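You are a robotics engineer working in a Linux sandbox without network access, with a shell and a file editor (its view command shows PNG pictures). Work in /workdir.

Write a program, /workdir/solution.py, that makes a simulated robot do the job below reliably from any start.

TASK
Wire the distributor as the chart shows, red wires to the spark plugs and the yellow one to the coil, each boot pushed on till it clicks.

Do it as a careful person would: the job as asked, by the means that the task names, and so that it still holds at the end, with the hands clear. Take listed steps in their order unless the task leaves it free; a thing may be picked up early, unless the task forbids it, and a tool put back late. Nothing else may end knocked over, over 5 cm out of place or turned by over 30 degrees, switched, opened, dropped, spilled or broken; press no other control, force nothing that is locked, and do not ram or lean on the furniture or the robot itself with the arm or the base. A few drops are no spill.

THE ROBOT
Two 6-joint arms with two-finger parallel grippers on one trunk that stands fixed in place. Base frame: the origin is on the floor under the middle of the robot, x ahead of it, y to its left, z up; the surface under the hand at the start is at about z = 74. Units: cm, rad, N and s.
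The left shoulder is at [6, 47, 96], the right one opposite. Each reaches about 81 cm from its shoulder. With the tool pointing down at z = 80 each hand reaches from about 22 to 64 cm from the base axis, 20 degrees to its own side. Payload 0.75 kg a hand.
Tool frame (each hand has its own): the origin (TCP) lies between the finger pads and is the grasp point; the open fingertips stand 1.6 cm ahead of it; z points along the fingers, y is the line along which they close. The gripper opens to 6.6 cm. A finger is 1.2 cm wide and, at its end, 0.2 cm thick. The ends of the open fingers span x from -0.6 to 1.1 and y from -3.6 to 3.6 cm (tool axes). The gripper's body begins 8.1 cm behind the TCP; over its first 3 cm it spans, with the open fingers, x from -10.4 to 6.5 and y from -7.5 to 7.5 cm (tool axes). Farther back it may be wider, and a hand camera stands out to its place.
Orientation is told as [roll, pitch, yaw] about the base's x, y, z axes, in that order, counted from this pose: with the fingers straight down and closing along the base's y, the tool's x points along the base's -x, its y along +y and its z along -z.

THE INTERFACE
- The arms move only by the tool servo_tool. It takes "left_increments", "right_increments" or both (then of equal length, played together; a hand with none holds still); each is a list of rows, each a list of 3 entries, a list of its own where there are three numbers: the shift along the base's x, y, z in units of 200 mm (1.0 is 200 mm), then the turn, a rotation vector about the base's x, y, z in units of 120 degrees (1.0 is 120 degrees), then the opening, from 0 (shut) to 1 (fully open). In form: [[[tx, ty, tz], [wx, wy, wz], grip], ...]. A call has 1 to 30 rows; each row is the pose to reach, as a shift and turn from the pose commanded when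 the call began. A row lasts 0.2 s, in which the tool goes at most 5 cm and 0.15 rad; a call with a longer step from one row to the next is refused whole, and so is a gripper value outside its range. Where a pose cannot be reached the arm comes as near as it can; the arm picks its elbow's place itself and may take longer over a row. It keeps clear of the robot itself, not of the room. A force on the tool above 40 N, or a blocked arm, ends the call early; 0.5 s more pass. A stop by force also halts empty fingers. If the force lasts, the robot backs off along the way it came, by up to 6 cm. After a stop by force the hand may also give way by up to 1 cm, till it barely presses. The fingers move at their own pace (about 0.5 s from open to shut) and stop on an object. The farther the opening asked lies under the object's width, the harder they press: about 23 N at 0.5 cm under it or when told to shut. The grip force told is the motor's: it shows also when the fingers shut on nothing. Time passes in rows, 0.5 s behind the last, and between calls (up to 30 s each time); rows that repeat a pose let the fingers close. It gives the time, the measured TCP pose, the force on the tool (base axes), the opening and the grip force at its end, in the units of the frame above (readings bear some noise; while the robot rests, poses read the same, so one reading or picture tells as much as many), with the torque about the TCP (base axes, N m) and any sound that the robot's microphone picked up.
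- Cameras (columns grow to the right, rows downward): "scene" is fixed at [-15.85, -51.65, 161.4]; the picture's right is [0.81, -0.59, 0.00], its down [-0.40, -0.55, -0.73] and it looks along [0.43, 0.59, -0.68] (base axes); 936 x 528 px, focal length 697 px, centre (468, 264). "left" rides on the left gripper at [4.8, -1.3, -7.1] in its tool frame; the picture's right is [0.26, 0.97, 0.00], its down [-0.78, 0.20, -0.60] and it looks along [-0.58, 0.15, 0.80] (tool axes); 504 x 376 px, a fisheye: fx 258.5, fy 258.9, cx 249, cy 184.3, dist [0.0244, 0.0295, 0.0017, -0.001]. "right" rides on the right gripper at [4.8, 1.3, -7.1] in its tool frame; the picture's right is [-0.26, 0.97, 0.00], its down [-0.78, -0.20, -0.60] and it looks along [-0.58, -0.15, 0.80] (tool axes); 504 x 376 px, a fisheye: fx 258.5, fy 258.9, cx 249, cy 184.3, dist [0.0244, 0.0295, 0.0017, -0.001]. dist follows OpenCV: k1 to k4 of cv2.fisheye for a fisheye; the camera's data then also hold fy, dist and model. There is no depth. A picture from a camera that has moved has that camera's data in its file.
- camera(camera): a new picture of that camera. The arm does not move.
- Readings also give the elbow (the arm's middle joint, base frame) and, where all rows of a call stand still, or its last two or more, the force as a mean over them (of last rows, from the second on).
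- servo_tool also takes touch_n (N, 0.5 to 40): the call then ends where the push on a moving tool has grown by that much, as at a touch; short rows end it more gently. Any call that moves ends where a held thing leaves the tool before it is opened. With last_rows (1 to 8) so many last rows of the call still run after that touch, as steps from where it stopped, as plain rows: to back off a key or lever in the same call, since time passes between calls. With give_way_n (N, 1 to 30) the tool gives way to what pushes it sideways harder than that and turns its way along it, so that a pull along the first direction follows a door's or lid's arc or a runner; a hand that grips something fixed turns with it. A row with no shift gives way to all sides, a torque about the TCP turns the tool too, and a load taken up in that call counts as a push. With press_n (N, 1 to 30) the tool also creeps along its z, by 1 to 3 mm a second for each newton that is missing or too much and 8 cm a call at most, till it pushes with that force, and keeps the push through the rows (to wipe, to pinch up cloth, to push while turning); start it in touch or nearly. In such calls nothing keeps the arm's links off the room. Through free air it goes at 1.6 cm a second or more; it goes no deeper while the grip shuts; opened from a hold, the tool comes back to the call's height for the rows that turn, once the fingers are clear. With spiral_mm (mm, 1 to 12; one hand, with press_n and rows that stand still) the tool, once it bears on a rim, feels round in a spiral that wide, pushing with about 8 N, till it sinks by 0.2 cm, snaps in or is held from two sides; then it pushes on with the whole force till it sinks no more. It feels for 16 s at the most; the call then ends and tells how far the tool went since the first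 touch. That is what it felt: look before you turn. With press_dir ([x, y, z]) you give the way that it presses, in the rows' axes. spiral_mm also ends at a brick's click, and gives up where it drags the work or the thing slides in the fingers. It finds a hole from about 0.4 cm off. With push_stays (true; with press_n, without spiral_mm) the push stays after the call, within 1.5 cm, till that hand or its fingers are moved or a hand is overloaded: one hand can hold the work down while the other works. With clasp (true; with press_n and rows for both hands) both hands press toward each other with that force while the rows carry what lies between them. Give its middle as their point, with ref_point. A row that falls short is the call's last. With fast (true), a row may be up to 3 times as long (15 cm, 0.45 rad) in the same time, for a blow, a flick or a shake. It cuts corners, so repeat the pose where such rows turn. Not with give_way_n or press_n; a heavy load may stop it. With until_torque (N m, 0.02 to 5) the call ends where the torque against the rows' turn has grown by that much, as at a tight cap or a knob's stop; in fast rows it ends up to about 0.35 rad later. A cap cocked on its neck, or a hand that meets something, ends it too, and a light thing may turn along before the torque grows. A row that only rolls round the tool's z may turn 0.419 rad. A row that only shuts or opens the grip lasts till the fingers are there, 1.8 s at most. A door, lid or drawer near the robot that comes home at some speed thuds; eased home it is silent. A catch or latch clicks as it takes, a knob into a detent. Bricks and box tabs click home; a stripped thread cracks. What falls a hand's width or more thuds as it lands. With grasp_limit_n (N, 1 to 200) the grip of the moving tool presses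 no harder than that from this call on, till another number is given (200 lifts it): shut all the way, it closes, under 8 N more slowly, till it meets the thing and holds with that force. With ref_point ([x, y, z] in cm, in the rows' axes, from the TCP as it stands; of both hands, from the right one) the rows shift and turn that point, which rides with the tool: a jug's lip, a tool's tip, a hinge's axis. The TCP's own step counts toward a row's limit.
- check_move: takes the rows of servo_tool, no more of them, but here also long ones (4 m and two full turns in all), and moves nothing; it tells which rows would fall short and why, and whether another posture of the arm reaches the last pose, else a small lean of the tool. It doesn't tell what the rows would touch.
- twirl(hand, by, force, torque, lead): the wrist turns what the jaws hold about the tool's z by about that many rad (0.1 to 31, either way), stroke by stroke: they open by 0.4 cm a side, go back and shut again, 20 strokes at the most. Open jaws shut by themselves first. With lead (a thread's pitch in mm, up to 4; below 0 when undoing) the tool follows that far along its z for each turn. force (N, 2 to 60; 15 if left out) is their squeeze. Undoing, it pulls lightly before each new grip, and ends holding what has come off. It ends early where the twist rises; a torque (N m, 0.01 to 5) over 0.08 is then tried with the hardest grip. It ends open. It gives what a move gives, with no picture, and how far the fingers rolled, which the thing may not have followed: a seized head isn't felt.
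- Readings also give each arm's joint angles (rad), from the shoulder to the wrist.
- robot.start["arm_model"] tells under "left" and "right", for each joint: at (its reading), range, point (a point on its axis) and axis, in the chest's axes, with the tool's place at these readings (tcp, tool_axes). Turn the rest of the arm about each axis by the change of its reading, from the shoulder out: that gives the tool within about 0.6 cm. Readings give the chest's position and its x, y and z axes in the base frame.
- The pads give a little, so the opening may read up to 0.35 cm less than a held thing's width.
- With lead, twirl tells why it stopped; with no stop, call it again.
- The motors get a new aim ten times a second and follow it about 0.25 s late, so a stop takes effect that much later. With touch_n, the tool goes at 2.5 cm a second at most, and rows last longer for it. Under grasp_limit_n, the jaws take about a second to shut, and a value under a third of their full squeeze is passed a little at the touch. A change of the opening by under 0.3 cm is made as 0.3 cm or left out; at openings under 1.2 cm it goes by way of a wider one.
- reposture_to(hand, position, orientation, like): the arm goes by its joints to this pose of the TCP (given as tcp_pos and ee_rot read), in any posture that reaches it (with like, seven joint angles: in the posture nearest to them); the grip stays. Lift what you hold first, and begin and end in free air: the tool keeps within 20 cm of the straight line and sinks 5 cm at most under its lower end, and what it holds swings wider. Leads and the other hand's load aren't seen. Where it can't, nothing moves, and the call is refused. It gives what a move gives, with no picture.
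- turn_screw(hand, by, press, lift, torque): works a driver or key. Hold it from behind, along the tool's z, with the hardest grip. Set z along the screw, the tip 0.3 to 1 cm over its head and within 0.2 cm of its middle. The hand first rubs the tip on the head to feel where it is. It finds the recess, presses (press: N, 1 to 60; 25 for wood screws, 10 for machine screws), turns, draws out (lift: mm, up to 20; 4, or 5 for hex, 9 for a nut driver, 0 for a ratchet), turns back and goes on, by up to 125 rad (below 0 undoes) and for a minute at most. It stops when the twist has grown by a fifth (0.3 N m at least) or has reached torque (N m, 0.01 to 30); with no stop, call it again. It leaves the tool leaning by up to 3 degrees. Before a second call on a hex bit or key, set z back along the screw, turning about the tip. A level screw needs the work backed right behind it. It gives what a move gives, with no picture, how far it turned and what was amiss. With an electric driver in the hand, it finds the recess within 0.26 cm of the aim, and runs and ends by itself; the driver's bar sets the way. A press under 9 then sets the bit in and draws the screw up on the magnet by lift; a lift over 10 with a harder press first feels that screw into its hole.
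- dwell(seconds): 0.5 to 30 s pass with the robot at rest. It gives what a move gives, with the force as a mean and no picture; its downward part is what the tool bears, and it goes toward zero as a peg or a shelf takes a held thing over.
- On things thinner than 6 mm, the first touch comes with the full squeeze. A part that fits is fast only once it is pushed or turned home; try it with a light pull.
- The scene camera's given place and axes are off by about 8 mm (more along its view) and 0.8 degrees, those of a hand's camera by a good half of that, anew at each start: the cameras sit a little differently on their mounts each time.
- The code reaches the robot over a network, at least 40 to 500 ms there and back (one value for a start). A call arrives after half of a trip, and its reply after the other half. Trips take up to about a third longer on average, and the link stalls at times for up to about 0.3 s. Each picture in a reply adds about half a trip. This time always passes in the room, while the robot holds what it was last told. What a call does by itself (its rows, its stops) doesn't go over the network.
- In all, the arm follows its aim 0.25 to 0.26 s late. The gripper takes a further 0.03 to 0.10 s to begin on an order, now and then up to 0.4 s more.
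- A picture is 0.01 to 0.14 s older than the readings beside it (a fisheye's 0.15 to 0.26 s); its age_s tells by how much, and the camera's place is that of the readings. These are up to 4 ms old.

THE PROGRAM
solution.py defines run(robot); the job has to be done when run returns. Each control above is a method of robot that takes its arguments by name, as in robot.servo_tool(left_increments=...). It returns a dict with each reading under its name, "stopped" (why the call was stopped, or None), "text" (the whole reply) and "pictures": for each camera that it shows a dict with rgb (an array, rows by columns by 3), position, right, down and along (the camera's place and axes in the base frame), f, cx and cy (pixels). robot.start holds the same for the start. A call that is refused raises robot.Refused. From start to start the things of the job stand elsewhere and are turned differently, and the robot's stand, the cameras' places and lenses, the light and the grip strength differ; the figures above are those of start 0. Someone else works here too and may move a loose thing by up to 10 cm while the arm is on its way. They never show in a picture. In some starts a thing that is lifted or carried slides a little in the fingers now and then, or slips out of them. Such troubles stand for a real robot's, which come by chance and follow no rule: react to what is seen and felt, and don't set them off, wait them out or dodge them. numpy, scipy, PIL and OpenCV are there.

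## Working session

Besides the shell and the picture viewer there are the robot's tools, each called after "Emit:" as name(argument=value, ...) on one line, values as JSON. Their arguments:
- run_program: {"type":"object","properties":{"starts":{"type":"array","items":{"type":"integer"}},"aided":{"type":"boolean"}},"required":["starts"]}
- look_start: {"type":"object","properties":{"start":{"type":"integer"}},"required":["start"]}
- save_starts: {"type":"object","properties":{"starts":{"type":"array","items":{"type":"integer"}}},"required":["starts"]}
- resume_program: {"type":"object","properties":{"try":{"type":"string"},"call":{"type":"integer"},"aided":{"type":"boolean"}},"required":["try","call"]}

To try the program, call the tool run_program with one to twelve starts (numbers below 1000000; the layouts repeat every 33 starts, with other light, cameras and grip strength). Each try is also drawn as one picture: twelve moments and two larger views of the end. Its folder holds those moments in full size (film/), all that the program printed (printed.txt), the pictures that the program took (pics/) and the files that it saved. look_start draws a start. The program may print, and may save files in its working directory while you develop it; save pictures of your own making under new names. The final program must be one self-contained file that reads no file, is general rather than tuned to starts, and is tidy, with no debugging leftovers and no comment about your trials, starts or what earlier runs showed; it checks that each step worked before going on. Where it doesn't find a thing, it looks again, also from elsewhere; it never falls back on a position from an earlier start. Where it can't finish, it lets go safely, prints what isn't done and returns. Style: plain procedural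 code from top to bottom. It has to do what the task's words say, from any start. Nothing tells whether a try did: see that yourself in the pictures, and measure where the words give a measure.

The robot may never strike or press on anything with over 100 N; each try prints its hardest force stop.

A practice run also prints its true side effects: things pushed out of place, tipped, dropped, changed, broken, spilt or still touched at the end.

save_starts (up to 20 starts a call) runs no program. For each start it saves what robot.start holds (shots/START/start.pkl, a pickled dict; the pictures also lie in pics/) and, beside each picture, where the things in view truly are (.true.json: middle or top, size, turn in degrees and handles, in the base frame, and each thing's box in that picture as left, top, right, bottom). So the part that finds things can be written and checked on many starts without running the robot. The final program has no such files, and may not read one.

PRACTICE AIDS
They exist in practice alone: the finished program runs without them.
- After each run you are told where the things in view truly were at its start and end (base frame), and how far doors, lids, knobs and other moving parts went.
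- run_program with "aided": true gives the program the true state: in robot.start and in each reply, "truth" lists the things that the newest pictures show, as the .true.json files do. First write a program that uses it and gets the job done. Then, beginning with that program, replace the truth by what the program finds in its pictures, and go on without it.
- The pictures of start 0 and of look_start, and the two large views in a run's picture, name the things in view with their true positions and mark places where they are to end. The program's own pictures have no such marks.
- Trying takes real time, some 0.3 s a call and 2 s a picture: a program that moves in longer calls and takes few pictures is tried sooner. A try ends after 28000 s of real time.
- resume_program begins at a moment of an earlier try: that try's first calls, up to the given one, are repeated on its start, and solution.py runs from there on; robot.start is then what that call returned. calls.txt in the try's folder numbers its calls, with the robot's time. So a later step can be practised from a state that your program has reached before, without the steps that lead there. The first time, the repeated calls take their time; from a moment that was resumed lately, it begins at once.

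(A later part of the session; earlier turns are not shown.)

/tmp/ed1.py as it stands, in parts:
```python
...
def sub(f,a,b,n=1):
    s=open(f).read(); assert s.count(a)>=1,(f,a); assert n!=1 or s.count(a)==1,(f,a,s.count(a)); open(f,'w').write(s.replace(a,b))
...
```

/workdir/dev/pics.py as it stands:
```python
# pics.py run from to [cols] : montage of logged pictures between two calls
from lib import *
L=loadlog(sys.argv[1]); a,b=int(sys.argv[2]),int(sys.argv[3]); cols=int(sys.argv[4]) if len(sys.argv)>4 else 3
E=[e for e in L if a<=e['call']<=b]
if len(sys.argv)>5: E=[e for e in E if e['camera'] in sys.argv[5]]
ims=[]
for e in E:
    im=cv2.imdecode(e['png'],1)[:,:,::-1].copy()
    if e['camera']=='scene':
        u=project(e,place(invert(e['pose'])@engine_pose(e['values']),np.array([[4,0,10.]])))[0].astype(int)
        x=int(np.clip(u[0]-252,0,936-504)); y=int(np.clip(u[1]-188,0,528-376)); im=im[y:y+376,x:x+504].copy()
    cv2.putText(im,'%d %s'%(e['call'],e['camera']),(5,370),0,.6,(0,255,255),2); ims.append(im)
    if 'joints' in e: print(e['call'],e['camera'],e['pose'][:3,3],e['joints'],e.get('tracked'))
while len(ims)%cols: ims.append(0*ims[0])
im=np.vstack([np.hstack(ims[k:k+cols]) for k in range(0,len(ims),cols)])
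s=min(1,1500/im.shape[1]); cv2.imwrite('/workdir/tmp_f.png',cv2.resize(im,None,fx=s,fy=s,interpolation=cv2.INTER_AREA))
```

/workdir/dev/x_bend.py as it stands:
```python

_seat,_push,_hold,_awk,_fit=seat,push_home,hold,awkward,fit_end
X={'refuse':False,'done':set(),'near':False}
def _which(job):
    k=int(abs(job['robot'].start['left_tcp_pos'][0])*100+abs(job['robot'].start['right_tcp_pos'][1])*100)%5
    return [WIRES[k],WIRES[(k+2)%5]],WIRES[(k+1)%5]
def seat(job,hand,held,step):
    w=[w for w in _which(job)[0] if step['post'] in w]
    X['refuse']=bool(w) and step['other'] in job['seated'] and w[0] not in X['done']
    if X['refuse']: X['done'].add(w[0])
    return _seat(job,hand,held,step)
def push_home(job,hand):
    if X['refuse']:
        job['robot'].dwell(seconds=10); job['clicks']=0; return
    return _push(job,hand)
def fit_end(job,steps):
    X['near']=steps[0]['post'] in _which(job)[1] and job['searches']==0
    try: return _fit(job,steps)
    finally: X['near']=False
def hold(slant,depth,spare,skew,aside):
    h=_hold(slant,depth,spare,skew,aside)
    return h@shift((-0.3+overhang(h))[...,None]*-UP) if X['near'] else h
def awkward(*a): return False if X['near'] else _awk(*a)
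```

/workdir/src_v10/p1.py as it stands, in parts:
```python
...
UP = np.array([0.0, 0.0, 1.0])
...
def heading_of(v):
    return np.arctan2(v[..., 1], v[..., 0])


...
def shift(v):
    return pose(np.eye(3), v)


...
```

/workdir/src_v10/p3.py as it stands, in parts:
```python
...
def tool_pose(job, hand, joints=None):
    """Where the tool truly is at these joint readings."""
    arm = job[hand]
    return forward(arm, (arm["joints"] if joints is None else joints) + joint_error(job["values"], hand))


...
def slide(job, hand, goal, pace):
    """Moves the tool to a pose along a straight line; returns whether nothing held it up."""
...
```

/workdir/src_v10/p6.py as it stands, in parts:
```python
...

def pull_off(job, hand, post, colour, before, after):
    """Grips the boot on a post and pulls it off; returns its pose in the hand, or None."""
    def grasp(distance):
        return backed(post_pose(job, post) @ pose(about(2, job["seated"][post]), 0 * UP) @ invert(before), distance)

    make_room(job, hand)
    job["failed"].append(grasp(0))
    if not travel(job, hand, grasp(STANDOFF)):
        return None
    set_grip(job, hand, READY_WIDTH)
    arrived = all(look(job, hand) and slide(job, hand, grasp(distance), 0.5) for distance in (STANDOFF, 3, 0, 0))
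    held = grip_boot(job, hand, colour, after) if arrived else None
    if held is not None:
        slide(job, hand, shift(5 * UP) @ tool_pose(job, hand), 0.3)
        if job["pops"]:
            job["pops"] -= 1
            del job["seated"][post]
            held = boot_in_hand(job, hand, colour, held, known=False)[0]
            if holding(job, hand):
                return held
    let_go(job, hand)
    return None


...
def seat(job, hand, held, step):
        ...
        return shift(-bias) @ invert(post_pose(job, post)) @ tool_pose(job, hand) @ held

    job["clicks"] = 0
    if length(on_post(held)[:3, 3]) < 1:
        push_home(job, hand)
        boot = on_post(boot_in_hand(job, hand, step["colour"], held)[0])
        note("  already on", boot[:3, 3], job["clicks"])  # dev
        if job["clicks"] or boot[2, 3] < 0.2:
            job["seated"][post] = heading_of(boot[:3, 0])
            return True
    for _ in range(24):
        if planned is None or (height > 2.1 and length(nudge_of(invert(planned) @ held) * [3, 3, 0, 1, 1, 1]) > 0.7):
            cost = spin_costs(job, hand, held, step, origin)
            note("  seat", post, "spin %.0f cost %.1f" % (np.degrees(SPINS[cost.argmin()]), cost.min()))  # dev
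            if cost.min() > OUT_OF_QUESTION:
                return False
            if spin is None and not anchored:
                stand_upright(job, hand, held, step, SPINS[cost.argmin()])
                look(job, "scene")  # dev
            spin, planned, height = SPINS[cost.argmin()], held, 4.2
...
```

```bash
cd /workdir && grep -n "stopped" runs/035_start307/notes.txt runs/035_start324/notes.txt | cut -c1-330; echo; sed -n 120,152p runs/035_start307/notes.txt | cut -c1-220
```

```text
runs/035_start307/notes.txt:154:   TEXT 68 left joints allow a turn about the tool's z of: [0.698, -5.236] | stops so far: 1, the hardest at 40 N | stopped in row 2 (left hand): the force on the tool passed its limit at 40 N (the readings are from after the stop); the commanded pose is now the measured one
runs/035_start307/notes.txt:155:  cmd left 30 t 194.8 F [-2.0, 1.6, -1.6] w 6.58 stopped in row 2 (left hand): the force on the tool passed its limit at 40 N (the readings are from after the stop); the commanded pose is now the measured one 
runs/035_start324/notes.txt:471:   TEXT 183 right joints allow a turn about the tool's z of: [3.84, -2.269] | heard: pop | stops so far: 1, the hardest at 40 N | stopped in row 7 (right hand): the force on the tool passed its limit at 40 N (the readings are from after the stop); the commanded pose is now the measured one
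runs/035_start324/notes.txt:472:  cmd right 11 t 438.5 F [-1.9, -1.3, 2.4] w 1.58 stopped in row 7 (right hand): the force on the tool passed its limit at 40 N (the readings are from after the stop); the commanded pose is now the measured one 
runs/035_start324/notes.txt:479:   TEXT 185 right joints allow a turn about the tool's z of: [3.84, -2.094] | stops so far: 2, the hardest at 40 N | stopped in row 4 (right hand): the force on the tool passed its limit at 40 N (the readings are from after the stop); the commanded pose is now the measured one
runs/035_start324/notes.txt:480:  cmd right 20 t 440.4 F [-10.3, -11.9, 1.8] w 1.6 stopped in row 4 (right hand): the force on the tool passed its limit at 40 N (the readings are from after the stop); the commanded pose is now the measured one 

  still 0.94
  held mouth [ 1.28 -0.    2.03] axis [-0.73  0.02 -0.69] fit 0.94 w 1.68 world [38.56 13.16 89.35  0.01 -0.    1.  ] TRUE [39.0, 12.8, 89.4] y100 t1
  over [-0.11  0.15  2.46] lean [ 0.01 -0.  ]
  cmd left 5 t 178.3 F [-19.7, 13.5, 1.1] w 1.68 None 
   miss [-0.16  0.1  -0.13] mrad [-1. -3. 12.  3. -2. -2.] moved [ -1.  18.   5.   6. -25.  17.] at [-0.57  0.92  0.89 -0.61  1.87  2.41]
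track left blur 1.5 [225] [379] chi2 1.1
  still 0.96
  held mouth [1.29 0.   2.02] axis [-0.73  0.02 -0.68] fit 0.96 w 1.68 world [38.5  13.12 88.    0.   -0.01  1.  ] TRUE [39.0, 12.7, 88.0] y101 t1
  over [-0.15  0.12  1.11] lean [ 0.   -0.01]
  cmd left 4 t 180.6 F [-12.1, 8.8, 6.9] w 1.68 None 
   miss [-0.03 -0.04  0.57] mrad [-2. -8. -5.  0.  9. -5.] moved [  2.  14.  -2.  -2. -13.  16.] at [-0.57  0.93  0.9  -0.61  1.86  2.42]
  cmd left 1 t 181.7 F [5.3, -0.7, 9.8] w 1.68 None 
   push [-0.01  0.01 -0.25] [5.3, -0.7, 9.8] TRUE [39.1, 12.6, 87.6] y100 t2
  cmd left 1 t 182.9 F [-2.7, 2.9, 10.1] w 1.68 None 
   push [-0.01  0.02 -0.42] [-2.7, 2.9, 10.1] TRUE [39.1, 12.6, 87.5] y100 t2
  cmd left 1 t 184.0 F [-8.7, 7.0, 12.5] w 1.68 None 
   push [-0.01  0.03 -0.48] [-8.7, 7.0, 12.5] TRUE [39.1, 12.6, 87.4] y100 t2
  cmd left 1 t 185.1 F [-9.4, 6.0, 13.3] w 1.68 None 
   push [-0.01  0.04 -0.56] [-9.4, 6.0, 13.3] TRUE [39.1, 12.6, 87.3] y101 t1
   TEXT 62 left joints allow a turn about the tool's z of: [0.524, -5.411] | heard: snap
  cmd left 1 t 186.2 F [-5.6, 4.1, 14.3] w 1.68 None snap
   push [ 0.    0.03 -0.99] [-5.6, 4.1, 14.3] TRUE [39.1, 12.6, 86.9] y101 t1
  cmd left 4 t 187.8 F [21.3, -11.8, 4.0] w 1.68 None 
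track left blur 1.5 [250] [430] chi2 0.5
  still 0.95
  held mouth [1.28 0.01 2.03] axis [-0.73  0.02 -0.69] fit 0.95 w 1.68 world [38.6  13.02 86.88  0.01  0.01  1.  ] TRUE [39.1, 12.6, 86.9] y101 t1
  home [-0.08 -0.03 -0.  ]
  cmd left 2 t 189.9 F [14.6, -8.9, -0.4] w 2.88 None 
  cmd left 12 t 193.1 F [-30.9, 12.0, -3.4] w 2.88 None 
   miss [ 0.48 -0.46 -0.3 ] mrad [  2.  -2.   6.   2. -40.   8.] moved [  53.  204. -539.  -70.  305. -169.] at [-0.51  1.14  0.37 -0.69  2.15  2.26]
=== result tower 3 True 
track scene blur 0.9 [566] [880] chi2 0.0
=== step ['plug 3'] call 67
```

```bash
cd /workdir && sed -n 255,449p runs/035_start324/notes.txt | grep -v "miss\|track" | cut -c1-200
```

```text
  plan left [ 26.18 -14.05  73.85   1.    -0.01  -0.06] cost 651.8 slant 47 depth 1.0 skew 27 aside 0.0 roll 320 gap -5.35
  plan left [ 26.18 -14.05  73.85   1.    -0.01  -0.06] cost 62.6 slant 85 depth 1.0 skew 0 aside 0.5 roll 310 gap 0.12
  plan right [ 26.18 -14.05  73.85   1.    -0.01  -0.06] cost 18.7 slant 55 depth 1.0 skew -14 aside 0.0 roll 290 gap 0.37
  plan right [ 26.18 -14.05  73.85   1.    -0.01  -0.06] cost 26.4 slant 47 depth 1.0 skew -14 aside 0.0 roll 290 gap 0.35
  plan right [ 26.18 -14.05  73.85   1.    -0.01  -0.06] cost 23.7 slant 70 depth 1.0 skew 0 aside 0.0 roll 290 gap 0.44
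  route [0 0 0 0] cost 21 cable lack 0.0
  cmd right 10 t 251.8 F [12.3, 9.7, 2.3] w 6.6 None 
  plan right [ 56.38 -14.49  74.61  -1.     0.     0.08] cost 13.2 slant 55 depth 1.0 skew 14 aside 0.0 roll 70 gap 0.40
  off [  0.61   0.39  -1.71 -12.9  -17.25  21.19]
  route [0 0 1 0] cost 39 cable lack 0.0
  cmd right 24 t 257.9 F [-6.9, -4.9, 3.4] w 6.6 None 
  again [ 56.45 -14.63  74.69  -1.     0.01   0.07] surprise 0.5 fit 0.96 lying 0.5 TRUE [56.8, -14.6, 74.9] y-91 t90
  plan right [ 56.45 -14.63  74.69  -1.     0.01   0.07] cost 12.7 slant 55 depth 1.0 skew 14 aside 0.0 roll 70 gap 0.40
  off [-0.01 -0.01  0.01 -0.18  0.21  6.28]
  cmd right 2 t 259.9 F [-9.2, -6.8, 4.9] w 3.4 None 
  cmd right 9 t 262.4 F [-12.2, -8.7, 5.5] w 3.4 None 
  again [ 56.41 -14.67  74.79  -1.     0.01   0.06] surprise 0.1 fit 0.93 lying 0.5 TRUE [56.8, -14.6, 74.9] y-91 t90
  off [-0.   -0.    0.    0.08  0.05  0.02]
  cmd right 2 t 264.4 F [-11.5, -8.5, 5.8] w 1.7 None 
  still None
  held mouth [1.63 0.05 1.84] axis [-0.81 -0.03 -0.59] fit 0.91 w 1.70 world [ 56.58 -14.69  74.93  -0.98  -0.2    0.03] TRUE [57.0, -14.6, 75.1] y-78 t90
  grip costs [6.64 6.97]
  seat plug 4 spin 160 cost 6.6
  upright 0.0 -30.0 16.0 0.55 cost -4.9 snag 0.0
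  route [0 0 0 0] cost 44 cable lack 0.0
  cmd right 30 t 271.5 F [12.1, 6.4, -0.6] w 1.68 None 
  cmd right 2 t 272.7 F [11.9, 5.8, -2.1] w 1.68 None 
  route [0 0 0 0] cost 29 cable lack 0.0
  cmd right 15 t 279.1 F [-13.2, -8.8, 2.2] w 1.68 None 
  still 0.71
  held mouth [1.64 0.04 1.83] axis [-0.81 -0.01 -0.59] fit 0.71 w 1.68 world [47.2  -2.07 89.42 -0.01  0.01  1.  ] TRUE [47.6, -2.1, 89.5] y174 t3
  over [-0.   -0.13  3.97] lean [-0.01  0.01]
  cmd right 5 t 281.3 F [0.7, 0.0, 4.0] w 1.68 None 
  still 0.79
  held mouth [1.64 0.02 1.82] axis [-0.81 -0.01 -0.58] fit 0.79 w 1.68 world [47.18 -1.99 87.89 -0.01  0.01  1.  ] TRUE [47.6, -2.1, 87.9] y174 t2
  over [-0.03 -0.05  2.43] lean [-0.01  0.01]
  cmd right 5 t 283.4 F [1.7, 0.1, 4.5] w 1.68 None 
  still 0.8
  held mouth [1.65 0.03 1.81] axis [-0.82 -0.01 -0.58] fit 0.80 w 1.68 world [47.18 -1.93 86.65  0.    0.01  1.  ] TRUE [47.6, -2.0, 86.7] y174 t2
  over [-0.05  0.02  1.19] lean [0.   0.01]
  cmd right 5 t 285.5 F [2.1, 0.7, 7.0] w 1.68 None 
  cmd right 1 t 286.4 F [-7.7, -2.2, 7.9] w 1.68 None 
   push [-0.02 -0.03 -0.2 ] [-7.7, -2.2, 7.9] TRUE [47.7, -2.0, 86.1] y173 t1
  cmd right 1 t 287.4 F [-0.3, 0.6, 11.4] w 1.68 None 
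   push [-0.02 -0.02 -0.26] [-0.3, 0.6, 11.4] TRUE [47.7, -2.0, 86.1] y173 t1
  cmd right 1 t 288.3 F [1.6, 0.8, 15.6] w 1.68 None 
   push [ 0.02  0.   -0.4 ] [1.6, 0.8, 15.6] TRUE [47.7, -2.0, 86.0] y173 t0
  cmd right 1 t 289.2 F [-5.9, -3.9, 15.9] w 1.68 None 
   push [-0.   -0.02 -0.45] [-5.9, -3.9, 15.9] TRUE [47.7, -2.0, 85.9] y173 t1
   TEXT 125 right joints allow a turn about the tool's z of: [4.887, -1.222] | heard: snap
  cmd right 1 t 290.1 F [4.5, 5.8, 14.5] w 1.68 None snap
   push [-0.02 -0.07 -0.88] [4.5, 5.8, 14.5] TRUE [47.7, -2.0, 85.5] y173 t1
  cmd right 4 t 291.6 F [-4.4, -2.4, -0.6] w 1.68 None 
  still 0.94
  held mouth [1.63 0.   1.82] axis [-0.82  0.   -0.58] fit 0.94 w 1.68 world [47.26 -1.9  85.43 -0.   -0.01  1.  ] TRUE [47.7, -2.0, 85.5] y173 t1
  home [ 0.05  0.08 -0.03]
  cmd right 2 t 293.1 F [-3.9, -2.3, -0.3] w 2.88 None 
  cmd right 9 t 295.6 F [13.5, 8.9, -5.4] w 2.88 None 
=== result plug 4 True 
=== step ['tower 4'] call 130
  route [0 0 1 0] cost 68 cable lack 0.0
  cmd right 24 t 301.5 F [9.5, 1.7, 5.1] w 6.58 None 
  route [0 0 1 0] cost 59 cable lack 0.0
  cmd left 19 t 306.1 F [-0.7, 12.2, -3.3] w 6.6 None 
  option [26.35 29.01 73.42  0.98  0.19 -0.01] doubt 195.5 fit 1.00 bow [-0.19  0.97 -0.32] TRUE [26.0, 28.1, 74.9] y-79 t90
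  option [24.48  3.22 77.45  0.29 -0.07  0.95] doubt 4.6 fit 0.96 bow [-0. -0. -1.] TRUE [24.5, 3.4, 78.4] y-15 t27
  plan left [24.48  3.22 77.45  0.29 -0.07  0.95] cost 93.5 slant 40 depth 0.3 skew 0 aside 0.0 roll 300 gap -0.51
  plan right [24.48  3.22 77.45  0.29 -0.07  0.95] cost 94.9 slant 40 depth 0.3 skew 0 aside 0.0 roll 280 gap -0.40
  route [0 0 1 0] cost 59 cable lack 0.0
  cmd left 19 t 311.6 F [-5.9, -2.2, -4.9] w 6.6 None 
  route [0 0 1 0] cost 60 cable lack 0.0
  cmd right 20 t 316.3 F [-0.2, -11.4, -3.5] w 6.58 None 
  option [24.13  3.53 78.33  0.41 -0.12  0.87] doubt 2.0 fit 0.98 bow [-0. -0. -1.] TRUE [24.5, 3.4, 78.4] y-15 t27
  plan left [24.13  3.53 78.33  0.41 -0.12  0.87] cost 61.4 slant 40 depth 0.3 skew 0 aside 0.0 roll 40 gap -0.14
  plan right [24.13  3.53 78.33  0.41 -0.12  0.87] cost 48.0 slant 40 depth 0.7 skew 0 aside 0.0 roll 280 gap -0.03
  route [0 0 1 0] cost 59 cable lack 0.0
  cmd right 20 t 321.9 F [-7.3, 1.3, -5.6] w 6.58 None 
  route [0 0 0 0] cost 30 cable lack 0.0
  cmd left 15 t 325.7 F [1.7, -0.8, 6.6] w 6.6 None 
  option [56.92 45.49 73.9  -0.97  0.22  0.03] doubt 296.4 fit 0.97 bow [ 0.23  0.94 -0.32] TRUE [56.4, 45.1, 74.9] y-103 t90
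  option [55.33 33.92 74.44 -0.97 -0.18  0.16] doubt 179.1 fit 0.96 bow [-0.17  0.83 -0.32] TRUE [55.2, 33.9, 74.9] y-79 t90
  route [0 0 1 0] cost 55 cable lack 0.0
  cmd left 24 t 331.8 F [-1.7, 23.0, -8.4] w 6.6 None 
  option [24.26  3.57 78.2   0.44 -0.12  0.88] doubt 2.4 fit 0.99 bow [-0. -0. -1.] TRUE [24.5, 3.4, 78.4] y-15 t27
  plan left [24.26  3.57 78.2   0.44 -0.12  0.88] cost 49.1 slant 40 depth 0.3 skew 0 aside 0.0 roll 300 gap 0.29
  plan right [24.26  3.57 78.2   0.44 -0.12  0.88] cost 57.5 slant 47 depth 0.3 skew 0 aside 0.0 roll 280 gap -0.14
  route [0 0 0 0] cost 57 cable lack 0.0
  cmd left 30 t 339.3 F [8.7, -8.7, 2.3] w 6.6 None 
  option [24.06  3.45 78.42  0.41 -0.08  0.82] doubt 8.0 fit 0.82 bow [-0. -0. -1.] TRUE [24.5, 3.4, 78.4] y-15 t27
  plan left [24.06  3.45 78.42  0.41 -0.08  0.82] cost 71.7 slant 40 depth 1.0 skew 0 aside 0.0 roll 10 gap -0.28
  plan right [24.06  3.45 78.42  0.41 -0.08  0.82] cost 38.2 slant 47 depth 0.7 skew 0 aside 0.0 roll 280 gap 0.07
  route [0 0 0 0] cost 43 cable lack 0.0
  cmd left 19 t 344.9 F [-8.5, -0.9, -7.4] w 6.6 None 
  route [0 0 0 0] cost 29 cable lack 0.0
  cmd right 14 t 348.4 F [8.9, 5.5, 4.4] w 6.58 None 
  route [0 0 0 0] cost 29 cable lack 0.0
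  cmd right 14 t 352.4 F [-8.1, 0.3, -5.3] w 6.58 None 
  route [0 0 0 0] cost 36 cable lack 0.0
  cmd left 21 t 357.4 F [-15.3, 3.4, -4.7] w 6.6 None 
  route [0 0 0 0] cost 36 cable lack 0.0
  cmd left 21 t 362.7 F [11.0, 0.2, 5.5] w 6.6 None 
  route [0 0 0 0] cost 38 cable lack 0.0
  cmd right 22 t 367.9 F [-13.3, -2.2, -2.7] w 6.58 None 
  option [37.95  0.39 88.63 -0.1  -0.99  0.07] doubt 17.0 fit 0.78 bow [-0. -0. -1.] TRUE [47.7, -2.0, 85.5] y173 t1
  plan left [37.95  0.39 88.63 -0.1  -0.99  0.07] cost 23.9 slant 63 depth 1.0 skew 0 aside 0.0 roll 310 gap 1.03
  plan right [37.95  0.39 88.63 -0.1  -0.99  0.07] cost 11.3 slant 55 depth 1.0 skew 0 aside 0.0 roll 350 gap 1.84
  route [0 0 0 0] cost 38 cable lack 0.0
  cmd right 22 t 373.6 F [10.1, 1.2, 5.5] w 6.58 None 
  route [0 0 0 0] cost 43 cable lack 0.0
  cmd left 16 t 377.6 F [-14.4, 4.3, -2.2] w 6.6 None 
  route [0 0 0 0] cost 43 cable lack 0.0
  cmd left 16 t 382.2 F [10.4, 0.5, 5.9] w 6.6 None 
  route [0 0 1 0] cost 52 cable lack 0.0
  cmd right 18 t 386.6 F [-18.3, -2.6, -2.4] w 6.58 None 
  route [0 0 1 0] cost 52 cable lack 0.0
  cmd right 18 t 391.4 F [10.1, 0.9, 6.5] w 6.58 None 
  route [0 0 1 0] cost 51 cable lack 0.0
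  cmd left 17 t 395.6 F [-8.6, 12.8, -7.6] w 6.6 None 
  option [25.76 28.58 74.17  0.93  0.19 -0.05] doubt 206.7 fit 0.99 bow [-0.17  0.92 -0.32] TRUE [26.0, 28.1, 74.9] y-79 t90
  option [24.26  3.34 78.21  0.49 -0.14  0.9 ] doubt 2.4 fit 0.97 bow [-0. -0. -1.] TRUE [24.5, 3.4, 78.4] y-15 t27
  plan left [24.26  3.34 78.21  0.49 -0.14  0.9 ] cost 58.8 slant 40 depth 1.0 skew 0 aside 0.0 roll 10 gap -0.13
  plan right [24.26  3.34 78.21  0.49 -0.14  0.9 ] cost 24.7 slant 40 depth 0.3 skew 0 aside 0.0 roll 20 gap 0.29
  option [58.78 19.1  81.68 -0.9  -0.36 -0.25] doubt 42.7 fit 0.62 bow [-0. -0. -1.] TRUE [55.2, 33.9, 74.9] y-79 t90
  route [0 0 0 0] cost 12 cable lack 0.0
  cmd left 9 t 399.0 F [-10.0, 12.3, -4.2] w 6.6 None 
  option [59.   22.01 80.72 -0.8  -0.01 -0.6 ] doubt 24.5 fit 0.73 bow [-0. -0. -1.] TRUE [55.2, 33.9, 74.9] y-79 t90
  plan left [59.   22.01 80.72 -0.8  -0.01 -0.6 ] cost 345.3 slant 63 depth 1.0 skew 0 aside 0.0 roll 0 gap -3.33
  route [5 4 1 0] cost 37 cable lack 0.0
  cmd left 14 t 403.5 F [15.2, -11.0, 4.4] w 6.6 None 
  option [55.84 34.09 74.   -0.66 -0.21 -0.03] doubt 217.0 fit 0.81 bow [-0.22  0.67 -0.32] TRUE [55.2, 33.9, 74.9] y-79 t90
  option [56.32 45.17 74.51 -0.89  0.2   0.09] doubt 322.9 fit 0.79 bow [-0.25 -0.84 -0.32] TRUE [56.4, 45.1, 74.9] y-103 t90
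  route [5 0 1 0] cost 35 cable lack 0.1
  cmd left 14 t 407.8 F [10.4, -8.0, 3.1] w 6.6 None 
  route [0 0 0 0] cost 39 cable lack 0.0
  cmd left 15 t 412.0 F [10.0, -1.4, 4.4] w 6.6 None 
  route [0 0 1 0] cost 66 cable lack 0.0
  cmd right 21 t 416.9 F [-8.0, -16.1, -5.6] w 6.58 None 
=== check 0 {'plug 3': 1.0, 'tower 3': 1.0, 'plug 4': 1.0}
=== step rehang ['plug 4'] call 170
```

```bash
cd /workdir && sed -n 449,520p runs/035_start324/notes.txt | grep -v "track" | cut -c1-200; python dev/pics.py 035_start324 170 190 4 >/dev/null
```

```text
=== step rehang ['plug 4'] call 170
  plan right plug 4 cost 6.1
  route [0 4 1 0] cost 46 cable lack 0.8
  cmd right 16 t 425.6 F [1.6, 1.4, 4.9] w 6.58 None 
   miss [ 0.04 -0.14 -0.04] mrad [ -2.  -3.   8.   8.  -8. -10.] moved [ -378.    63.   402.   779.  -546. -1258.] at [ 0.7   0.48  1.59  0.65  0.48 -0.91]
  cmd right 2 t 426.9 F [-1.0, -0.5, 3.6] w 3.38 None 
  cmd right 3 t 428.6 F [-10.1, -8.6, 0.3] w 3.38 None 
   miss [ 0.03 -0.01  0.01] mrad [  1.   1.  -4. -16.   4.  17.] moved [  2.  -0.  -8. -10.   8.  13.] at [ 0.7   0.48  1.59  0.65  0.48 -0.91]
  cmd right 6 t 430.9 F [-9.6, -10.5, 2.4] w 3.38 None 
   miss [-0.06 -0.1  -0.09] mrad [-1. -0.  2. -1.  4.  1.] moved [ 17.  87. -65.  22. -29. -14.] at [ 0.72  0.57  1.52  0.65  0.46 -0.91]
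  cmd right 6 t 433.2 F [-10.2, -11.7, 3.2] w 3.38 None 
   miss [ 0.03  0.04 -0.  ] mrad [-1.  2. -5.  0.  5. -0.] moved [ 18.  91. -82.  -1. -20.  11.] at [ 0.73  0.66  1.44  0.65  0.44 -0.9 ]
  cmd right 2 t 434.8 F [8.6, 8.0, -0.2] w 3.38 None 
   miss [0.02 0.11 0.03] mrad [ -0.   1.  -1.  16.  -3. -17.] moved [ 1. -2.  5. -0. -5.  1.] at [ 0.73  0.66  1.44  0.65  0.44 -0.9 ]
  cmd right 2 t 436.1 F [8.2, 5.3, 0.1] w 1.6 None 
  still None
  held mouth [1.31 0.04 1.6 ] axis [-0.63 -0.   -0.78] fit 0.94 w 1.60 world [47.26 -1.95 85.48 -0.01 -0.02  1.  ] TRUE [47.7, -2.0, 85.5] y173 t1
   TEXT 183 right joints allow a turn about the tool's z of: [3.84, -2.269] | heard: pop | stops so far: 1, the hardest at 40 N | stopped in row 7 (right hand): the force on the tool passed its limit 
  cmd right 11 t 438.5 F [-1.9, -1.3, 2.4] w 1.58 stopped in row 7 (right hand): the force on the tool passed its limit at 40 N (the readings are from after the stop); the commanded pose is now the me
  still None
  held mouth [1.27 0.03 1.66] axis [-0.61 -0.   -0.79] fit 0.94 w 1.58 world [47.29 -1.91 86.8  -0.   -0.02  1.  ] TRUE [47.7, -2.0, 86.8] y176 t0
  seat plug 4 spin 200 cost 4.6
  upright 0.0 -30.0 16.0 0.55 cost -4.9 snag 0.0
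  route [0 0 0 0] cost 38 cable lack 0.0
   TEXT 185 right joints allow a turn about the tool's z of: [3.84, -2.094] | stops so far: 2, the hardest at 40 N | stopped in row 4 (right hand): the force on the tool passed its limit at 40 N (the 
  cmd right 20 t 440.4 F [-10.3, -11.9, 1.8] w 1.6 stopped in row 4 (right hand): the force on the tool passed its limit at 40 N (the readings are from after the stop); the commanded pose is now the m
  route [0 0 0 0] cost 10 cable lack 0.0
  cmd right 13 t 444.2 F [-18.4, -12.9, -2.1] w 1.6 None 
   miss [0.28 0.59 0.93] mrad [  2.   9. -41.   7.  16.  15.] moved [ -80.  163. -395.   73.  551. -413.] at [ 0.64  0.78  1.05  0.69  1.05 -1.33]
  still None
  held mouth [0.74 0.01 2.22] axis [-0.51  0.01 -0.86] fit 0.85 w 1.60 world [47.46 -0.88 90.5   0.   -0.14  0.99] TRUE [47.9, -1.0, 90.5] y-148 t10
  over [0.21 1.37 5.04] lean [ 0.01 -0.14]
  cmd right 9 t 447.1 F [-11.3, -10.3, 0.7] w 1.6 None 
   miss [0.3  0.2  0.44] mrad [ -1.   5. -22.   2.   7.   5.] moved [  20.   23.  -44. -149.   61.   99.] at [ 0.66  0.81  0.97  0.55  1.12 -1.22]
  seat plug 4 spin 200 cost 3.5
  route [0 0 0 0] cost 1 cable lack 0.0
  cmd right 3 t 448.5 F [19.7, 14.1, -0.7] w 1.6 None 
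   miss [0.03 0.06 0.12] mrad [ 0. -1. -2.  1. -1.  3.] moved [  1. -13.   9.  -6.  11.   6.] at [ 0.66  0.8   0.95  0.54  1.14 -1.21]
  still 0.94
  held mouth [0.74 0.01 2.22] axis [-0.51  0.01 -0.86] fit 0.94 w 1.60 world [47.25 -1.88 89.78  0.   -0.    1.  ] TRUE [47.7, -2.0, 89.8] y-147 t2
  over [0.02 0.09 4.31] lean [ 0. -0.]
  cmd right 6 t 450.7 F [3.6, 3.5, 4.4] w 1.6 None 
   miss [0.06 0.09 0.29] mrad [-0. -5.  2.  4. -6. -4.] moved [ -0.  17.  28.   7. -36. -26.] at [ 0.66  0.82  0.98  0.55  1.1  -1.23]
  still 0.94
  held mouth [0.74 0.01 2.22] axis [-0.51  0.01 -0.86] fit 0.94 w 1.60 world [47.29 -1.87 88.22 -0.   -0.01  1.  ] TRUE [47.7, -2.0, 88.3] y-147 t3
  over [0.07 0.1  2.75] lean [-0.   -0.01]
  cmd right 5 t 452.8 F [-5.9, -6.0, 2.2] w 1.6 None 
   miss [-0.07 -0.04 -0.23] mrad [-0.  5. -2.  1.  5.  1.] moved [  1.  20.  13.   2. -20. -12.] at [ 0.66  0.83  1.    0.55  1.08 -1.25]
  still 0.72
  held mouth [0.74 0.02 2.22] axis [-0.51 -0.   -0.86] fit 0.72 w 1.60 world [47.19 -2.01 86.44  0.01  0.    1.  ] TRUE [47.6, -2.1, 86.5] y-147 t2
  over [-0.08 -0.06  0.96] lean [0.01 0.  ]
  cmd right 4 t 454.8 F [10.8, 6.1, 5.0] w 1.6 None 
   miss [0.03 0.05 0.19] mrad [-1.  0. -6.  2.  6.  4.] moved [  2.  -0.  20.   1. -31. -14.] at [ 0.67  0.84  1.01  0.56  1.05 -1.26]
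  cmd right 1 t 455.8 F [14.2, 7.8, 9.2] w 1.6 None 
   push [ 0.02 -0.01 -0.12] [14.2, 7.8, 9.2] TRUE [47.7, -2.1, 86.0] y-147 t2
  cmd right 1 t 456.6 F [2.1, 0.6, 8.7] w 1.6 None 
   push [ 0.01 -0.02 -0.13] [2.1, 0.6, 8.7] TRUE [47.7, -2.1, 86.0] y-147 t2
  cmd right 1 t 457.6 F [-7.5, -6.4, 8.9] w 1.6 None 
   push [ 0.   -0.01 -0.13] [-7.5, -6.4, 8.9] TRUE [47.7, -2.1, 86.0] y-147 t2
  cmd right 1 t 458.5 F [10.3, 8.2, 14.7] w 1.6 None 
   push [ 0.   -0.02 -0.2 ] [10.3, 8.2, 14.7] TRUE [47.7, -2.1, 86.0] y-147 t3
```

View /workdir/tmp_f.png

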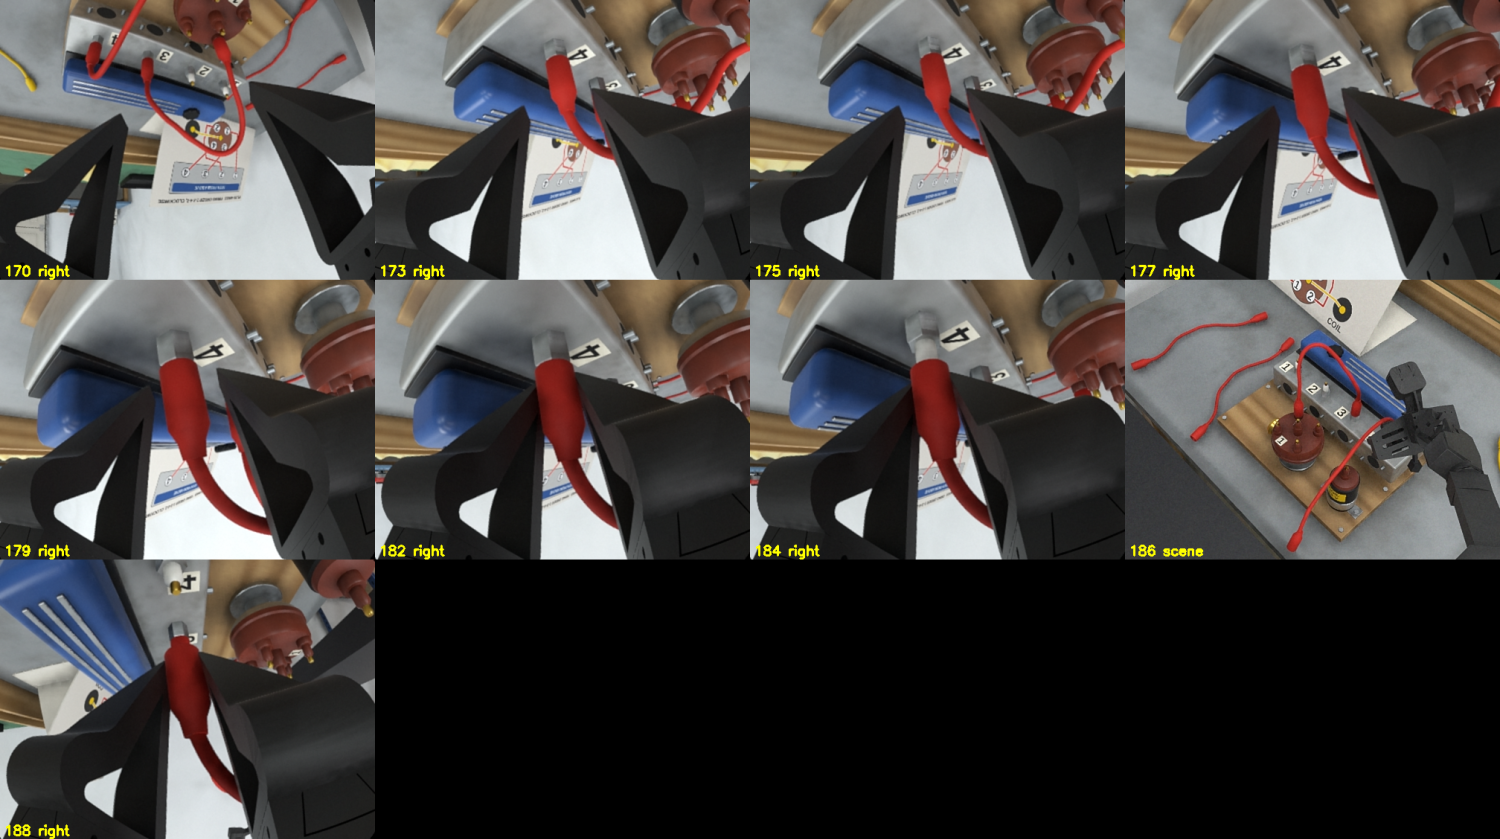

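```bash
cd /workdir && cat > /tmp/e.py <<'EOF'
exec(open('/tmp/ed1.py').read())
sub('src/p6.py','''def pull_off(job''','''def lift(job, hand, height):
    """Draws a boot straight up; its coming free may stop the hand once."""
    goal = shift(height * UP) @ tool_pose(job, hand)
    if not slide(job, hand, goal, 0.3) and job["pops"]:
        slide(job, hand, goal, 0.3)


def pull_off(job''')
sub('src/p6.py','''        slide(job, hand, shift(5 * UP) @ tool_pose(job, hand), 0.3)
''','''        lift(job, hand, 5)
''')
sub('src/p6.py','''            job["seated"][post] = heading_of(boot[:3, 0])
            return True
''','''            job["seated"][post] = heading_of(boot[:3, 0])
            return True
        lift(job, hand, 4)
''')
EOF
python /tmp/e.py; python build.py dev dev/x_bend.py
```

```text
(no output)
```

Emit:
run_program(starts=[307,314,315,326,327,328,329,330], aided=true)

```text
start 307: the program ran to its end; ended at 2364 s after 1135 calls; force stops 10, the hardest at 48 N; side effects: none; picture: runs/036_start307/film.png
truly, at the start (base frame, cm): red plug wire middle [44.4, 34.7, 74.4]; red boot middle [29.4, 33.8, 74.9], turned -95.0 degrees; red boot middle [59.0, 30.9, 74.9], turned -95.0 degrees; red plug wire middle [43.9, 43.0, 74.4]; red boot middle [28.9, 42.0, 74.9], turned -95.0 degrees; red boot middle [58.5, 39.2, 74.9], turned -95.0 degrees; red plug wire middle [41.2, 49.9, 74.4]; red boot middle [26.2, 50.9, 74.9], turned -103.0 degrees; red boot middle [55.2, 44.2, 74.9], turned -103.0 degrees; red plug wire middle [45.2, -15.2, 74.4]; red boot middle [30.8, -10.6, 74.9], turned -99.0 degrees; red boot middle [60.3, -15.0, 74.9], turned -99.0 degrees; yellow coil wire middle [41.3, -25.3, 74.4]; yellow boot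 middle [26.4, -22.9, 74.9], turned -90.0 degrees; yellow boot middle [56.2, -22.9, 74.9], turned -90.0 degrees
truly, at the end (base frame, cm): red plug wire middle [42.6, 7.8, 94.3]; red boot middle [39.1, 12.6, 86.9], turned 100.0 degrees; red boot middle [47.7, 5.9, 85.5], turned -48.0 degrees; red plug wire middle [39.1, 18.8, 93.2]; red boot middle [47.7, 22.0, 85.5], turned 49.0 degrees; red boot middle [33.9, 12.6, 86.9], turned -90.0 degrees; red plug wire middle [41.1, 10.2, 94.1]; red boot middle [33.9, 7.4, 86.9], turned -153.0 degrees; red boot middle [47.8, 14.0, 85.5], turned 9.0 degrees; red plug wire middle [43.0, 2.2, 94.3]; red boot middle [39.1, 7.4, 86.9], turned -30.0 degrees; red boot middle [47.7, -2.0, 85.5], turned 176.0 degrees; yellow coil wire middle [37.2, 6.6, 94.9]; yellow boot middle [36.4, 10.1, 88.2], turned 44.0 degrees; yellow boot middle [36.0, -2.5, 87.9], turned 122.0 degrees

start 314: the program ran to its end; ended at 1734 s after 818 calls; force stops 0; side effects: none; picture: runs/036_start314/film.png
truly, at the start (base frame, cm): red plug wire middle [39.6, 37.2, 74.4]; red boot middle [24.8, 34.6, 74.9], turned -89.0 degrees; red boot middle [54.6, 35.0, 74.9], turned -89.0 degrees; red plug wire middle [47.4, 41.8, 74.4]; red boot middle [32.4, 39.8, 74.9], turned -92.0 degrees; red boot middle [62.2, 38.9, 74.9], turned -92.0 degrees; red plug wire middle [46.1, 52.3, 74.4]; red boot middle [31.2, 54.3, 74.9], turned -107.0 degrees; red boot middle [59.7, 45.7, 74.9], turned -107.0 degrees; red plug wire middle [48.2, -16.7, 75.0]; red boot middle [33.3, -15.8, 74.9], turned -86.0 degrees; red boot middle [63.0, -13.6, 74.9], turned -87.0 degrees; yellow coil wire middle [41.1, -17.7, 75.2]; yellow boot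 middle [26.6, -14.5, 75.0], turned -94.0 degrees; yellow boot middle [56.4, -16.6, 74.9], turned -94.0 degrees
truly, at the end (base frame, cm): red plug wire middle [43.0, 8.4, 94.5]; red boot middle [39.1, 12.6, 86.9], turned 104.0 degrees; red boot middle [47.7, 6.0, 85.5], turned -66.0 degrees; red plug wire middle [39.7, 13.2, 93.2]; red boot middle [47.7, 14.0, 85.5], turned -24.0 degrees; red boot middle [33.9, 7.4, 86.9], turned -100.0 degrees; red plug wire middle [40.4, 18.4, 93.6]; red boot middle [33.9, 12.6, 86.9], turned -85.0 degrees; red boot middle [47.7, 22.1, 85.5], turned 57.0 degrees; red plug wire middle [43.3, 2.1, 94.0]; red boot middle [39.0, 7.4, 86.9], turned 8.0 degrees; red boot middle [47.7, -2.0, 85.5], turned 165.0 degrees; yellow coil wire middle [38.6, 4.3, 95.7]; yellow boot middle [36.5, 10.0, 88.1], turned 49.0 degrees; yellow boot middle [36.0, -2.5, 87.9], turned 101.0 degrees

start 315: the program ran to its end; ended at 1081 s after 509 calls; force stops 0; side effects: none; picture: runs/036_start315/film.png
truly, at the start (base frame, cm): red plug wire middle [34.5, 36.0, 74.4]; red boot middle [19.7, 33.7, 74.9], turned -90.0 degrees; red boot middle [49.5, 33.6, 74.9], turned -90.0 degrees; red plug wire middle [39.2, 39.8, 74.4]; red boot middle [24.3, 37.4, 74.9], turned -90.0 degrees; red boot middle [54.1, 37.4, 74.9], turned -90.0 degrees; red plug wire middle [40.1, 49.1, 74.4]; red boot middle [25.0, 49.3, 74.9], turned -100.0 degrees; red boot middle [54.3, 44.2, 74.9], turned -100.0 degrees; red plug wire middle [48.2, -10.1, 74.4]; red boot middle [33.3, -12.9, 74.9], turned -70.0 degrees; red boot middle [61.3, -2.7, 74.9], turned -70.0 degrees; yellow coil wire middle [35.5, -22.0, 74.4]; yellow boot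 middle [20.8, -18.3, 74.9], turned -95.0 degrees; yellow boot middle [50.5, -20.8, 74.9], turned -95.0 degrees; wiring chart middle [71.7, 38.6, 87.3], turned -97.0 degrees
truly, at the end (base frame, cm): red plug wire middle [36.8, 17.2, 93.6]; red boot middle [28.9, 12.5, 87.0], turned -93.0 degrees; red boot middle [42.7, 22.1, 85.5], turned 101.0 degrees; red plug wire middle [37.2, 8.1, 94.2]; red boot middle [42.8, 5.9, 85.5], turned -38.0 degrees; red boot middle [34.1, 12.7, 86.9], turned 79.0 degrees; red plug wire middle [35.8, 11.6, 93.9]; red boot middle [28.9, 7.4, 86.9], turned -85.0 degrees; red boot middle [42.7, 14.1, 85.5], turned 77.0 degrees; red plug wire middle [37.5, 1.5, 94.1]; red boot middle [34.1, 7.4, 86.9], turned -83.0 degrees; red boot middle [42.7, -2.0, 85.5], turned 159.0 degrees; yellow coil wire middle [32.9, 4.7, 95.8]; yellow boot middle [31.4, 10.1, 88.1], turned -28.0 degrees; yellow boot middle [31.0, -2.5, 87.9], turned 113.0 degrees

start 326: the program ran to its end; ended at 1022 s after 517 calls; force stops 0; side effects: none; picture: runs/036_start326/film.png
truly, at the start (base frame, cm): red plug wire middle [44.7, 23.7, 74.4]; red boot middle [29.9, 20.7, 74.9], turned -88.0 degrees; red boot middle [59.7, 21.8, 74.9], turned -88.0 degrees; red plug wire middle [44.5, 31.0, 74.4]; red boot middle [29.7, 28.2, 74.9], turned -88.0 degrees; red boot middle [59.5, 29.1, 74.9], turned -88.0 degrees; red plug wire middle [45.6, 40.5, 74.4]; red boot middle [32.2, 33.6, 74.9], turned -72.0 degrees; red boot middle [60.6, 42.8, 74.9], turned -72.0 degrees; red plug wire middle [45.2, -26.0, 74.4]; red boot middle [30.2, -27.1, 74.9], turned -77.0 degrees; red boot middle [58.8, -19.6, 74.9], turned -72.0 degrees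; yellow coil wire middle [43.5, -24.3, 74.9]; yellow boot middle [30.5, -16.0, 74.9], turned -110.0 degrees; yellow boot middle [57.8, -29.8, 74.9], turned -125.0 degrees
truly, at the end (base frame, cm): red plug wire middle [44.7, 2.6, 93.5]; red boot middle [38.9, -2.6, 86.9], turned -65.0 degrees; red boot middle [52.7, 4.0, 85.5], turned -11.0 degrees; red plug wire middle [46.6, -2.3, 93.9]; red boot middle [52.7, -4.0, 85.5], turned -1.0 degrees; red boot middle [44.1, 2.7, 86.9], turned 33.0 degrees; red plug wire middle [44.7, 8.9, 93.3]; red boot middle [38.9, 2.6, 86.9], turned -71.0 degrees; red boot middle [52.7, 11.9, 85.5], turned -11.0 degrees; red plug wire middle [47.4, -8.6, 94.1]; red boot middle [44.1, -2.5, 87.0], turned -79.0 degrees; red boot middle [52.7, -12.2, 85.6], turned 146.0 degrees; yellow coil wire middle [40.0, -6.2, 96.1]; yellow boot middle [41.0, -12.6, 87.9], turned 101.0 degrees; yellow boot middle [41.5, 0.1, 88.1], turned -75.0 degrees

start 327: the program ran to its end; ended at 1343 s after 610 calls; force stops 1, the hardest at 40 N; side effects: none; picture: runs/036_start327/film.png
truly, at the start (base frame, cm): red plug wire middle [39.5, 35.4, 74.4]; red boot middle [24.9, 32.0, 74.9], turned -86.0 degrees; red boot middle [54.6, 34.1, 74.9], turned -86.0 degrees; red plug wire middle [40.4, 40.3, 74.4]; red boot middle [25.6, 37.2, 74.9], turned -88.0 degrees; red boot middle [55.4, 38.5, 74.9], turned -88.0 degrees; red plug wire middle [42.0, 46.6, 74.4]; red boot middle [27.5, 42.3, 74.9], turned -83.0 degrees; red boot middle [57.0, 46.1, 74.9], turned -83.0 degrees; red plug wire middle [43.4, -15.3, 74.4]; red boot middle [28.3, -14.4, 74.9], turned -84.0 degrees; red boot middle [58.0, -11.3, 74.9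], turned -84.0 degrees; yellow coil wire middle [46.9, -24.7, 74.4]; yellow boot middle [33.0, -18.9, 74.9], turned -103.0 degrees; yellow boot middle [62.0, -25.7, 74.9], turned -103.0 degrees
truly, at the end (base frame, cm): red plug wire middle [43.0, 8.8, 94.5]; red boot middle [39.0, 12.8, 87.0], turned 116.0 degrees; red boot middle [47.7, 6.0, 85.5], turned -61.0 degrees; red plug wire middle [39.7, 12.9, 93.4]; red boot middle [33.9, 7.4, 86.9], turned -66.0 degrees; red boot middle [47.7, 14.0, 85.5], turned -30.0 degrees; red plug wire middle [39.7, 19.3, 93.2]; red boot middle [33.9, 12.6, 86.9], turned -77.0 degrees; red boot middle [47.7, 22.0, 85.5], turned -28.0 degrees; red plug wire middle [44.6, 3.4, 94.2]; red boot middle [47.7, -2.0, 85.5], turned 55.0 degrees; red boot middle [39.1, 7.4, 86.9], turned -54.0 degrees; yellow coil wire middle [36.0, 4.0, 96.2]; yellow boot middle [36.4, 10.1, 88.1], turned -77.0 degrees; yellow boot middle [36.0, -2.5, 87.9], turned 116.0 degrees

start 328: the program ran to its end; ended at 1197 s after 527 calls; force stops 0; side effects: none; picture: runs/036_start328/film.png
truly, at the start (base frame, cm): red plug wire middle [46.8, 25.4, 74.4]; red boot middle [31.8, 23.6, 74.9], turned -92.0 degrees; red boot middle [61.6, 22.4, 74.9], turned -92.0 degrees; red plug wire middle [47.1, 31.8, 74.4]; red boot middle [32.0, 31.1, 74.9], turned -96.0 degrees; red boot middle [61.6, 27.8, 74.9], turned -97.0 degrees; red plug wire middle [47.1, 42.8, 74.4]; red boot middle [32.0, 43.0, 74.9], turned -100.0 degrees; red boot middle [61.3, 37.9, 74.9], turned -100.0 degrees; red plug wire middle [53.1, -24.7, 74.4]; red boot middle [38.0, -23.5, 74.9], turned -85.0 degrees; red boot middle [67.7, -21.0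, 74.9], turned -85.0 degrees; yellow coil wire middle [48.1, -35.7, 74.4]; yellow boot middle [33.1, -34.4, 74.9], turned -85.0 degrees; yellow boot middle [62.8, -32.1, 74.9], turned -85.0 degrees; wiring chart middle [77.4, 30.6, 87.3], turned -93.0 degrees
truly, at the end (base frame, cm): red plug wire middle [44.7, 2.9, 93.4]; red boot middle [38.9, -2.6, 86.9], turned -73.0 degrees; red boot middle [52.7, 4.1, 85.5], turned -13.0 degrees; red plug wire middle [50.1, -0.7, 94.2]; red boot middle [52.7, -4.0, 85.5], turned -78.0 degrees; red boot middle [44.1, 2.7, 87.0], turned 50.0 degrees; red plug wire middle [45.5, 8.1, 93.7]; red boot middle [38.9, 2.6, 86.9], turned -145.0 degrees; red boot middle [52.7, 12.0, 85.5], turned -1.0 degrees; red plug wire middle [48.5, -7.8, 94.4]; red boot middle [44.1, -2.5, 86.9], turned -63.0 degrees; red boot middle [52.7, -12.0, 85.5], turned 131.0 degrees; yellow coil wire middle [39.1, -6.5, 92.8]; yellow boot middle [41.5, 0.1, 88.2], turned -85.0 degrees; yellow boot middle [41.1, -12.7, 88.0], turned 123.0 degrees

start 329: the program ran to its end; ended at 1195 s after 558 calls; force stops 0; side effects: none; picture: runs/036_start329/film.png
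truly, at the start (base frame, cm): red plug wire middle [48.2, 23.7, 74.4]; red boot middle [33.2, 22.4, 74.9], turned -94.0 degrees; red boot middle [62.9, 20.2, 74.9], turned -94.0 degrees; red plug wire middle [40.1, 25.5, 75.2]; red boot middle [26.3, 19.7, 75.1], turned -81.0 degrees; red boot middle [55.2, 26.8, 75.0], turned -77.0 degrees; red plug wire middle [50.3, 40.5, 74.4]; red boot middle [35.5, 43.4, 74.9], turned -110.0 degrees; red boot middle [63.4, 33.1, 74.9], turned -110.0 degrees; red plug wire middle [48.2, -25.9, 74.4]; red boot middle [33.4, -22.7, 74.9], turned -93.0 degrees; red boot middle [63.2, -24.1, 74.9], turned -93.0 degrees; yellow coil wire middle [50.9, -32.5, 74.4]; yellow boot middle [35.8, -31.4, 74.9], turned -85.0 degrees; yellow boot middle [65.5, -28.7, 74.9], turned -85.0 degrees
truly, at the end (base frame, cm): red plug wire middle [40.0, 2.7, 93.6]; red boot middle [33.9, -2.6, 87.1], turned -81.0 degrees; red boot middle [47.7, 4.0, 85.5], turned -14.0 degrees; red plug wire middle [43.3, -1.7, 94.5]; red boot middle [47.7, -4.2, 85.6], turned -122.0 degrees; red boot middle [39.1, 2.7, 86.9], turned 121.0 degrees; red plug wire middle [39.5, 9.4, 93.2]; red boot middle [33.9, 2.6, 86.9], turned -78.0 degrees; red boot middle [47.7, 12.0, 85.5], turned -25.0 degrees; red plug wire middle [43.9, -8.0, 94.4]; red boot middle [39.1, -2.6, 86.9], turned -73.0 degrees; red boot middle [47.7, -12.2, 85.6], turned 106.0 degrees; yellow coil wire middle [38.7, -5.8, 95.6]; yellow boot middle [36.5, 0.0, 88.1], turned -41.0 degrees; yellow boot middle [36.0, -12.6, 87.9], turned 86.0 degrees

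start 330: the program ran to its end; ended at 1713 s after 811 calls; force stops 2, the hardest at 40 N; side effects: none; picture: runs/036_start330/film.png
truly, at the start (base frame, cm): red plug wire middle [40.1, 42.0, 74.4]; red boot middle [25.4, 38.8, 74.9], turned -87.0 degrees; red boot middle [55.1, 40.3, 74.9], turned -87.0 degrees; red plug wire middle [39.0, 47.4, 74.4]; red boot middle [24.4, 43.7, 74.9], turned -85.0 degrees; red boot middle [54.1, 46.2, 74.9], turned -85.0 degrees; red plug wire middle [35.9, 53.3, 74.4]; red boot middle [21.3, 49.6, 74.9], turned -85.0 degrees; red boot middle [51.0, 52.2, 74.9], turned -85.0 degrees; red plug wire middle [48.5, -12.7, 75.0]; red boot middle [33.6, -14.8, 74.9], turned -74.0 degrees; red boot middle [62.3, -6.6, 74.9], turned -75.0 degrees; yellow coil wire middle [41.5, -17.2, 74.4]; yellow boot middle [26.5, -18.5, 74.9], turned -76.0 degrees; yellow boot middle [55.3, -11.2, 74.9], turned -76.0 degrees; float middle [40.0, -77.5, 75.4], turned -90.0 degrees
truly, at the end (base frame, cm): red plug wire middle [38.0, 13.9, 94.5]; red boot middle [42.7, 11.0, 85.5], turned -38.0 degrees; red boot middle [34.1, 17.6, 86.9], turned 115.0 degrees; red plug wire middle [36.4, 22.5, 93.7]; red boot middle [28.9, 17.5, 87.0], turned -87.0 degrees; red boot middle [42.7, 27.1, 85.5], turned 91.0 degrees; red plug wire middle [34.9, 17.9, 93.5]; red boot middle [28.9, 12.4, 86.9], turned -85.0 degrees; red boot middle [42.7, 19.0, 85.5], turned -26.0 degrees; red plug wire middle [38.5, 6.6, 94.1]; red boot middle [34.1, 12.5, 86.9], turned -60.0 degrees; red boot middle [42.7, 3.0, 85.5], turned 119.0 degrees; yellow coil wire middle [30.1, 9.5, 95.8]; yellow boot middle [31.0, 2.5, 87.9], turned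 114.0 degrees; yellow boot middle [31.6, 14.8, 88.2], turned 85.0 degrees; booster middle [30.5, -77.5, 75.8], turned -20.0 degrees
```

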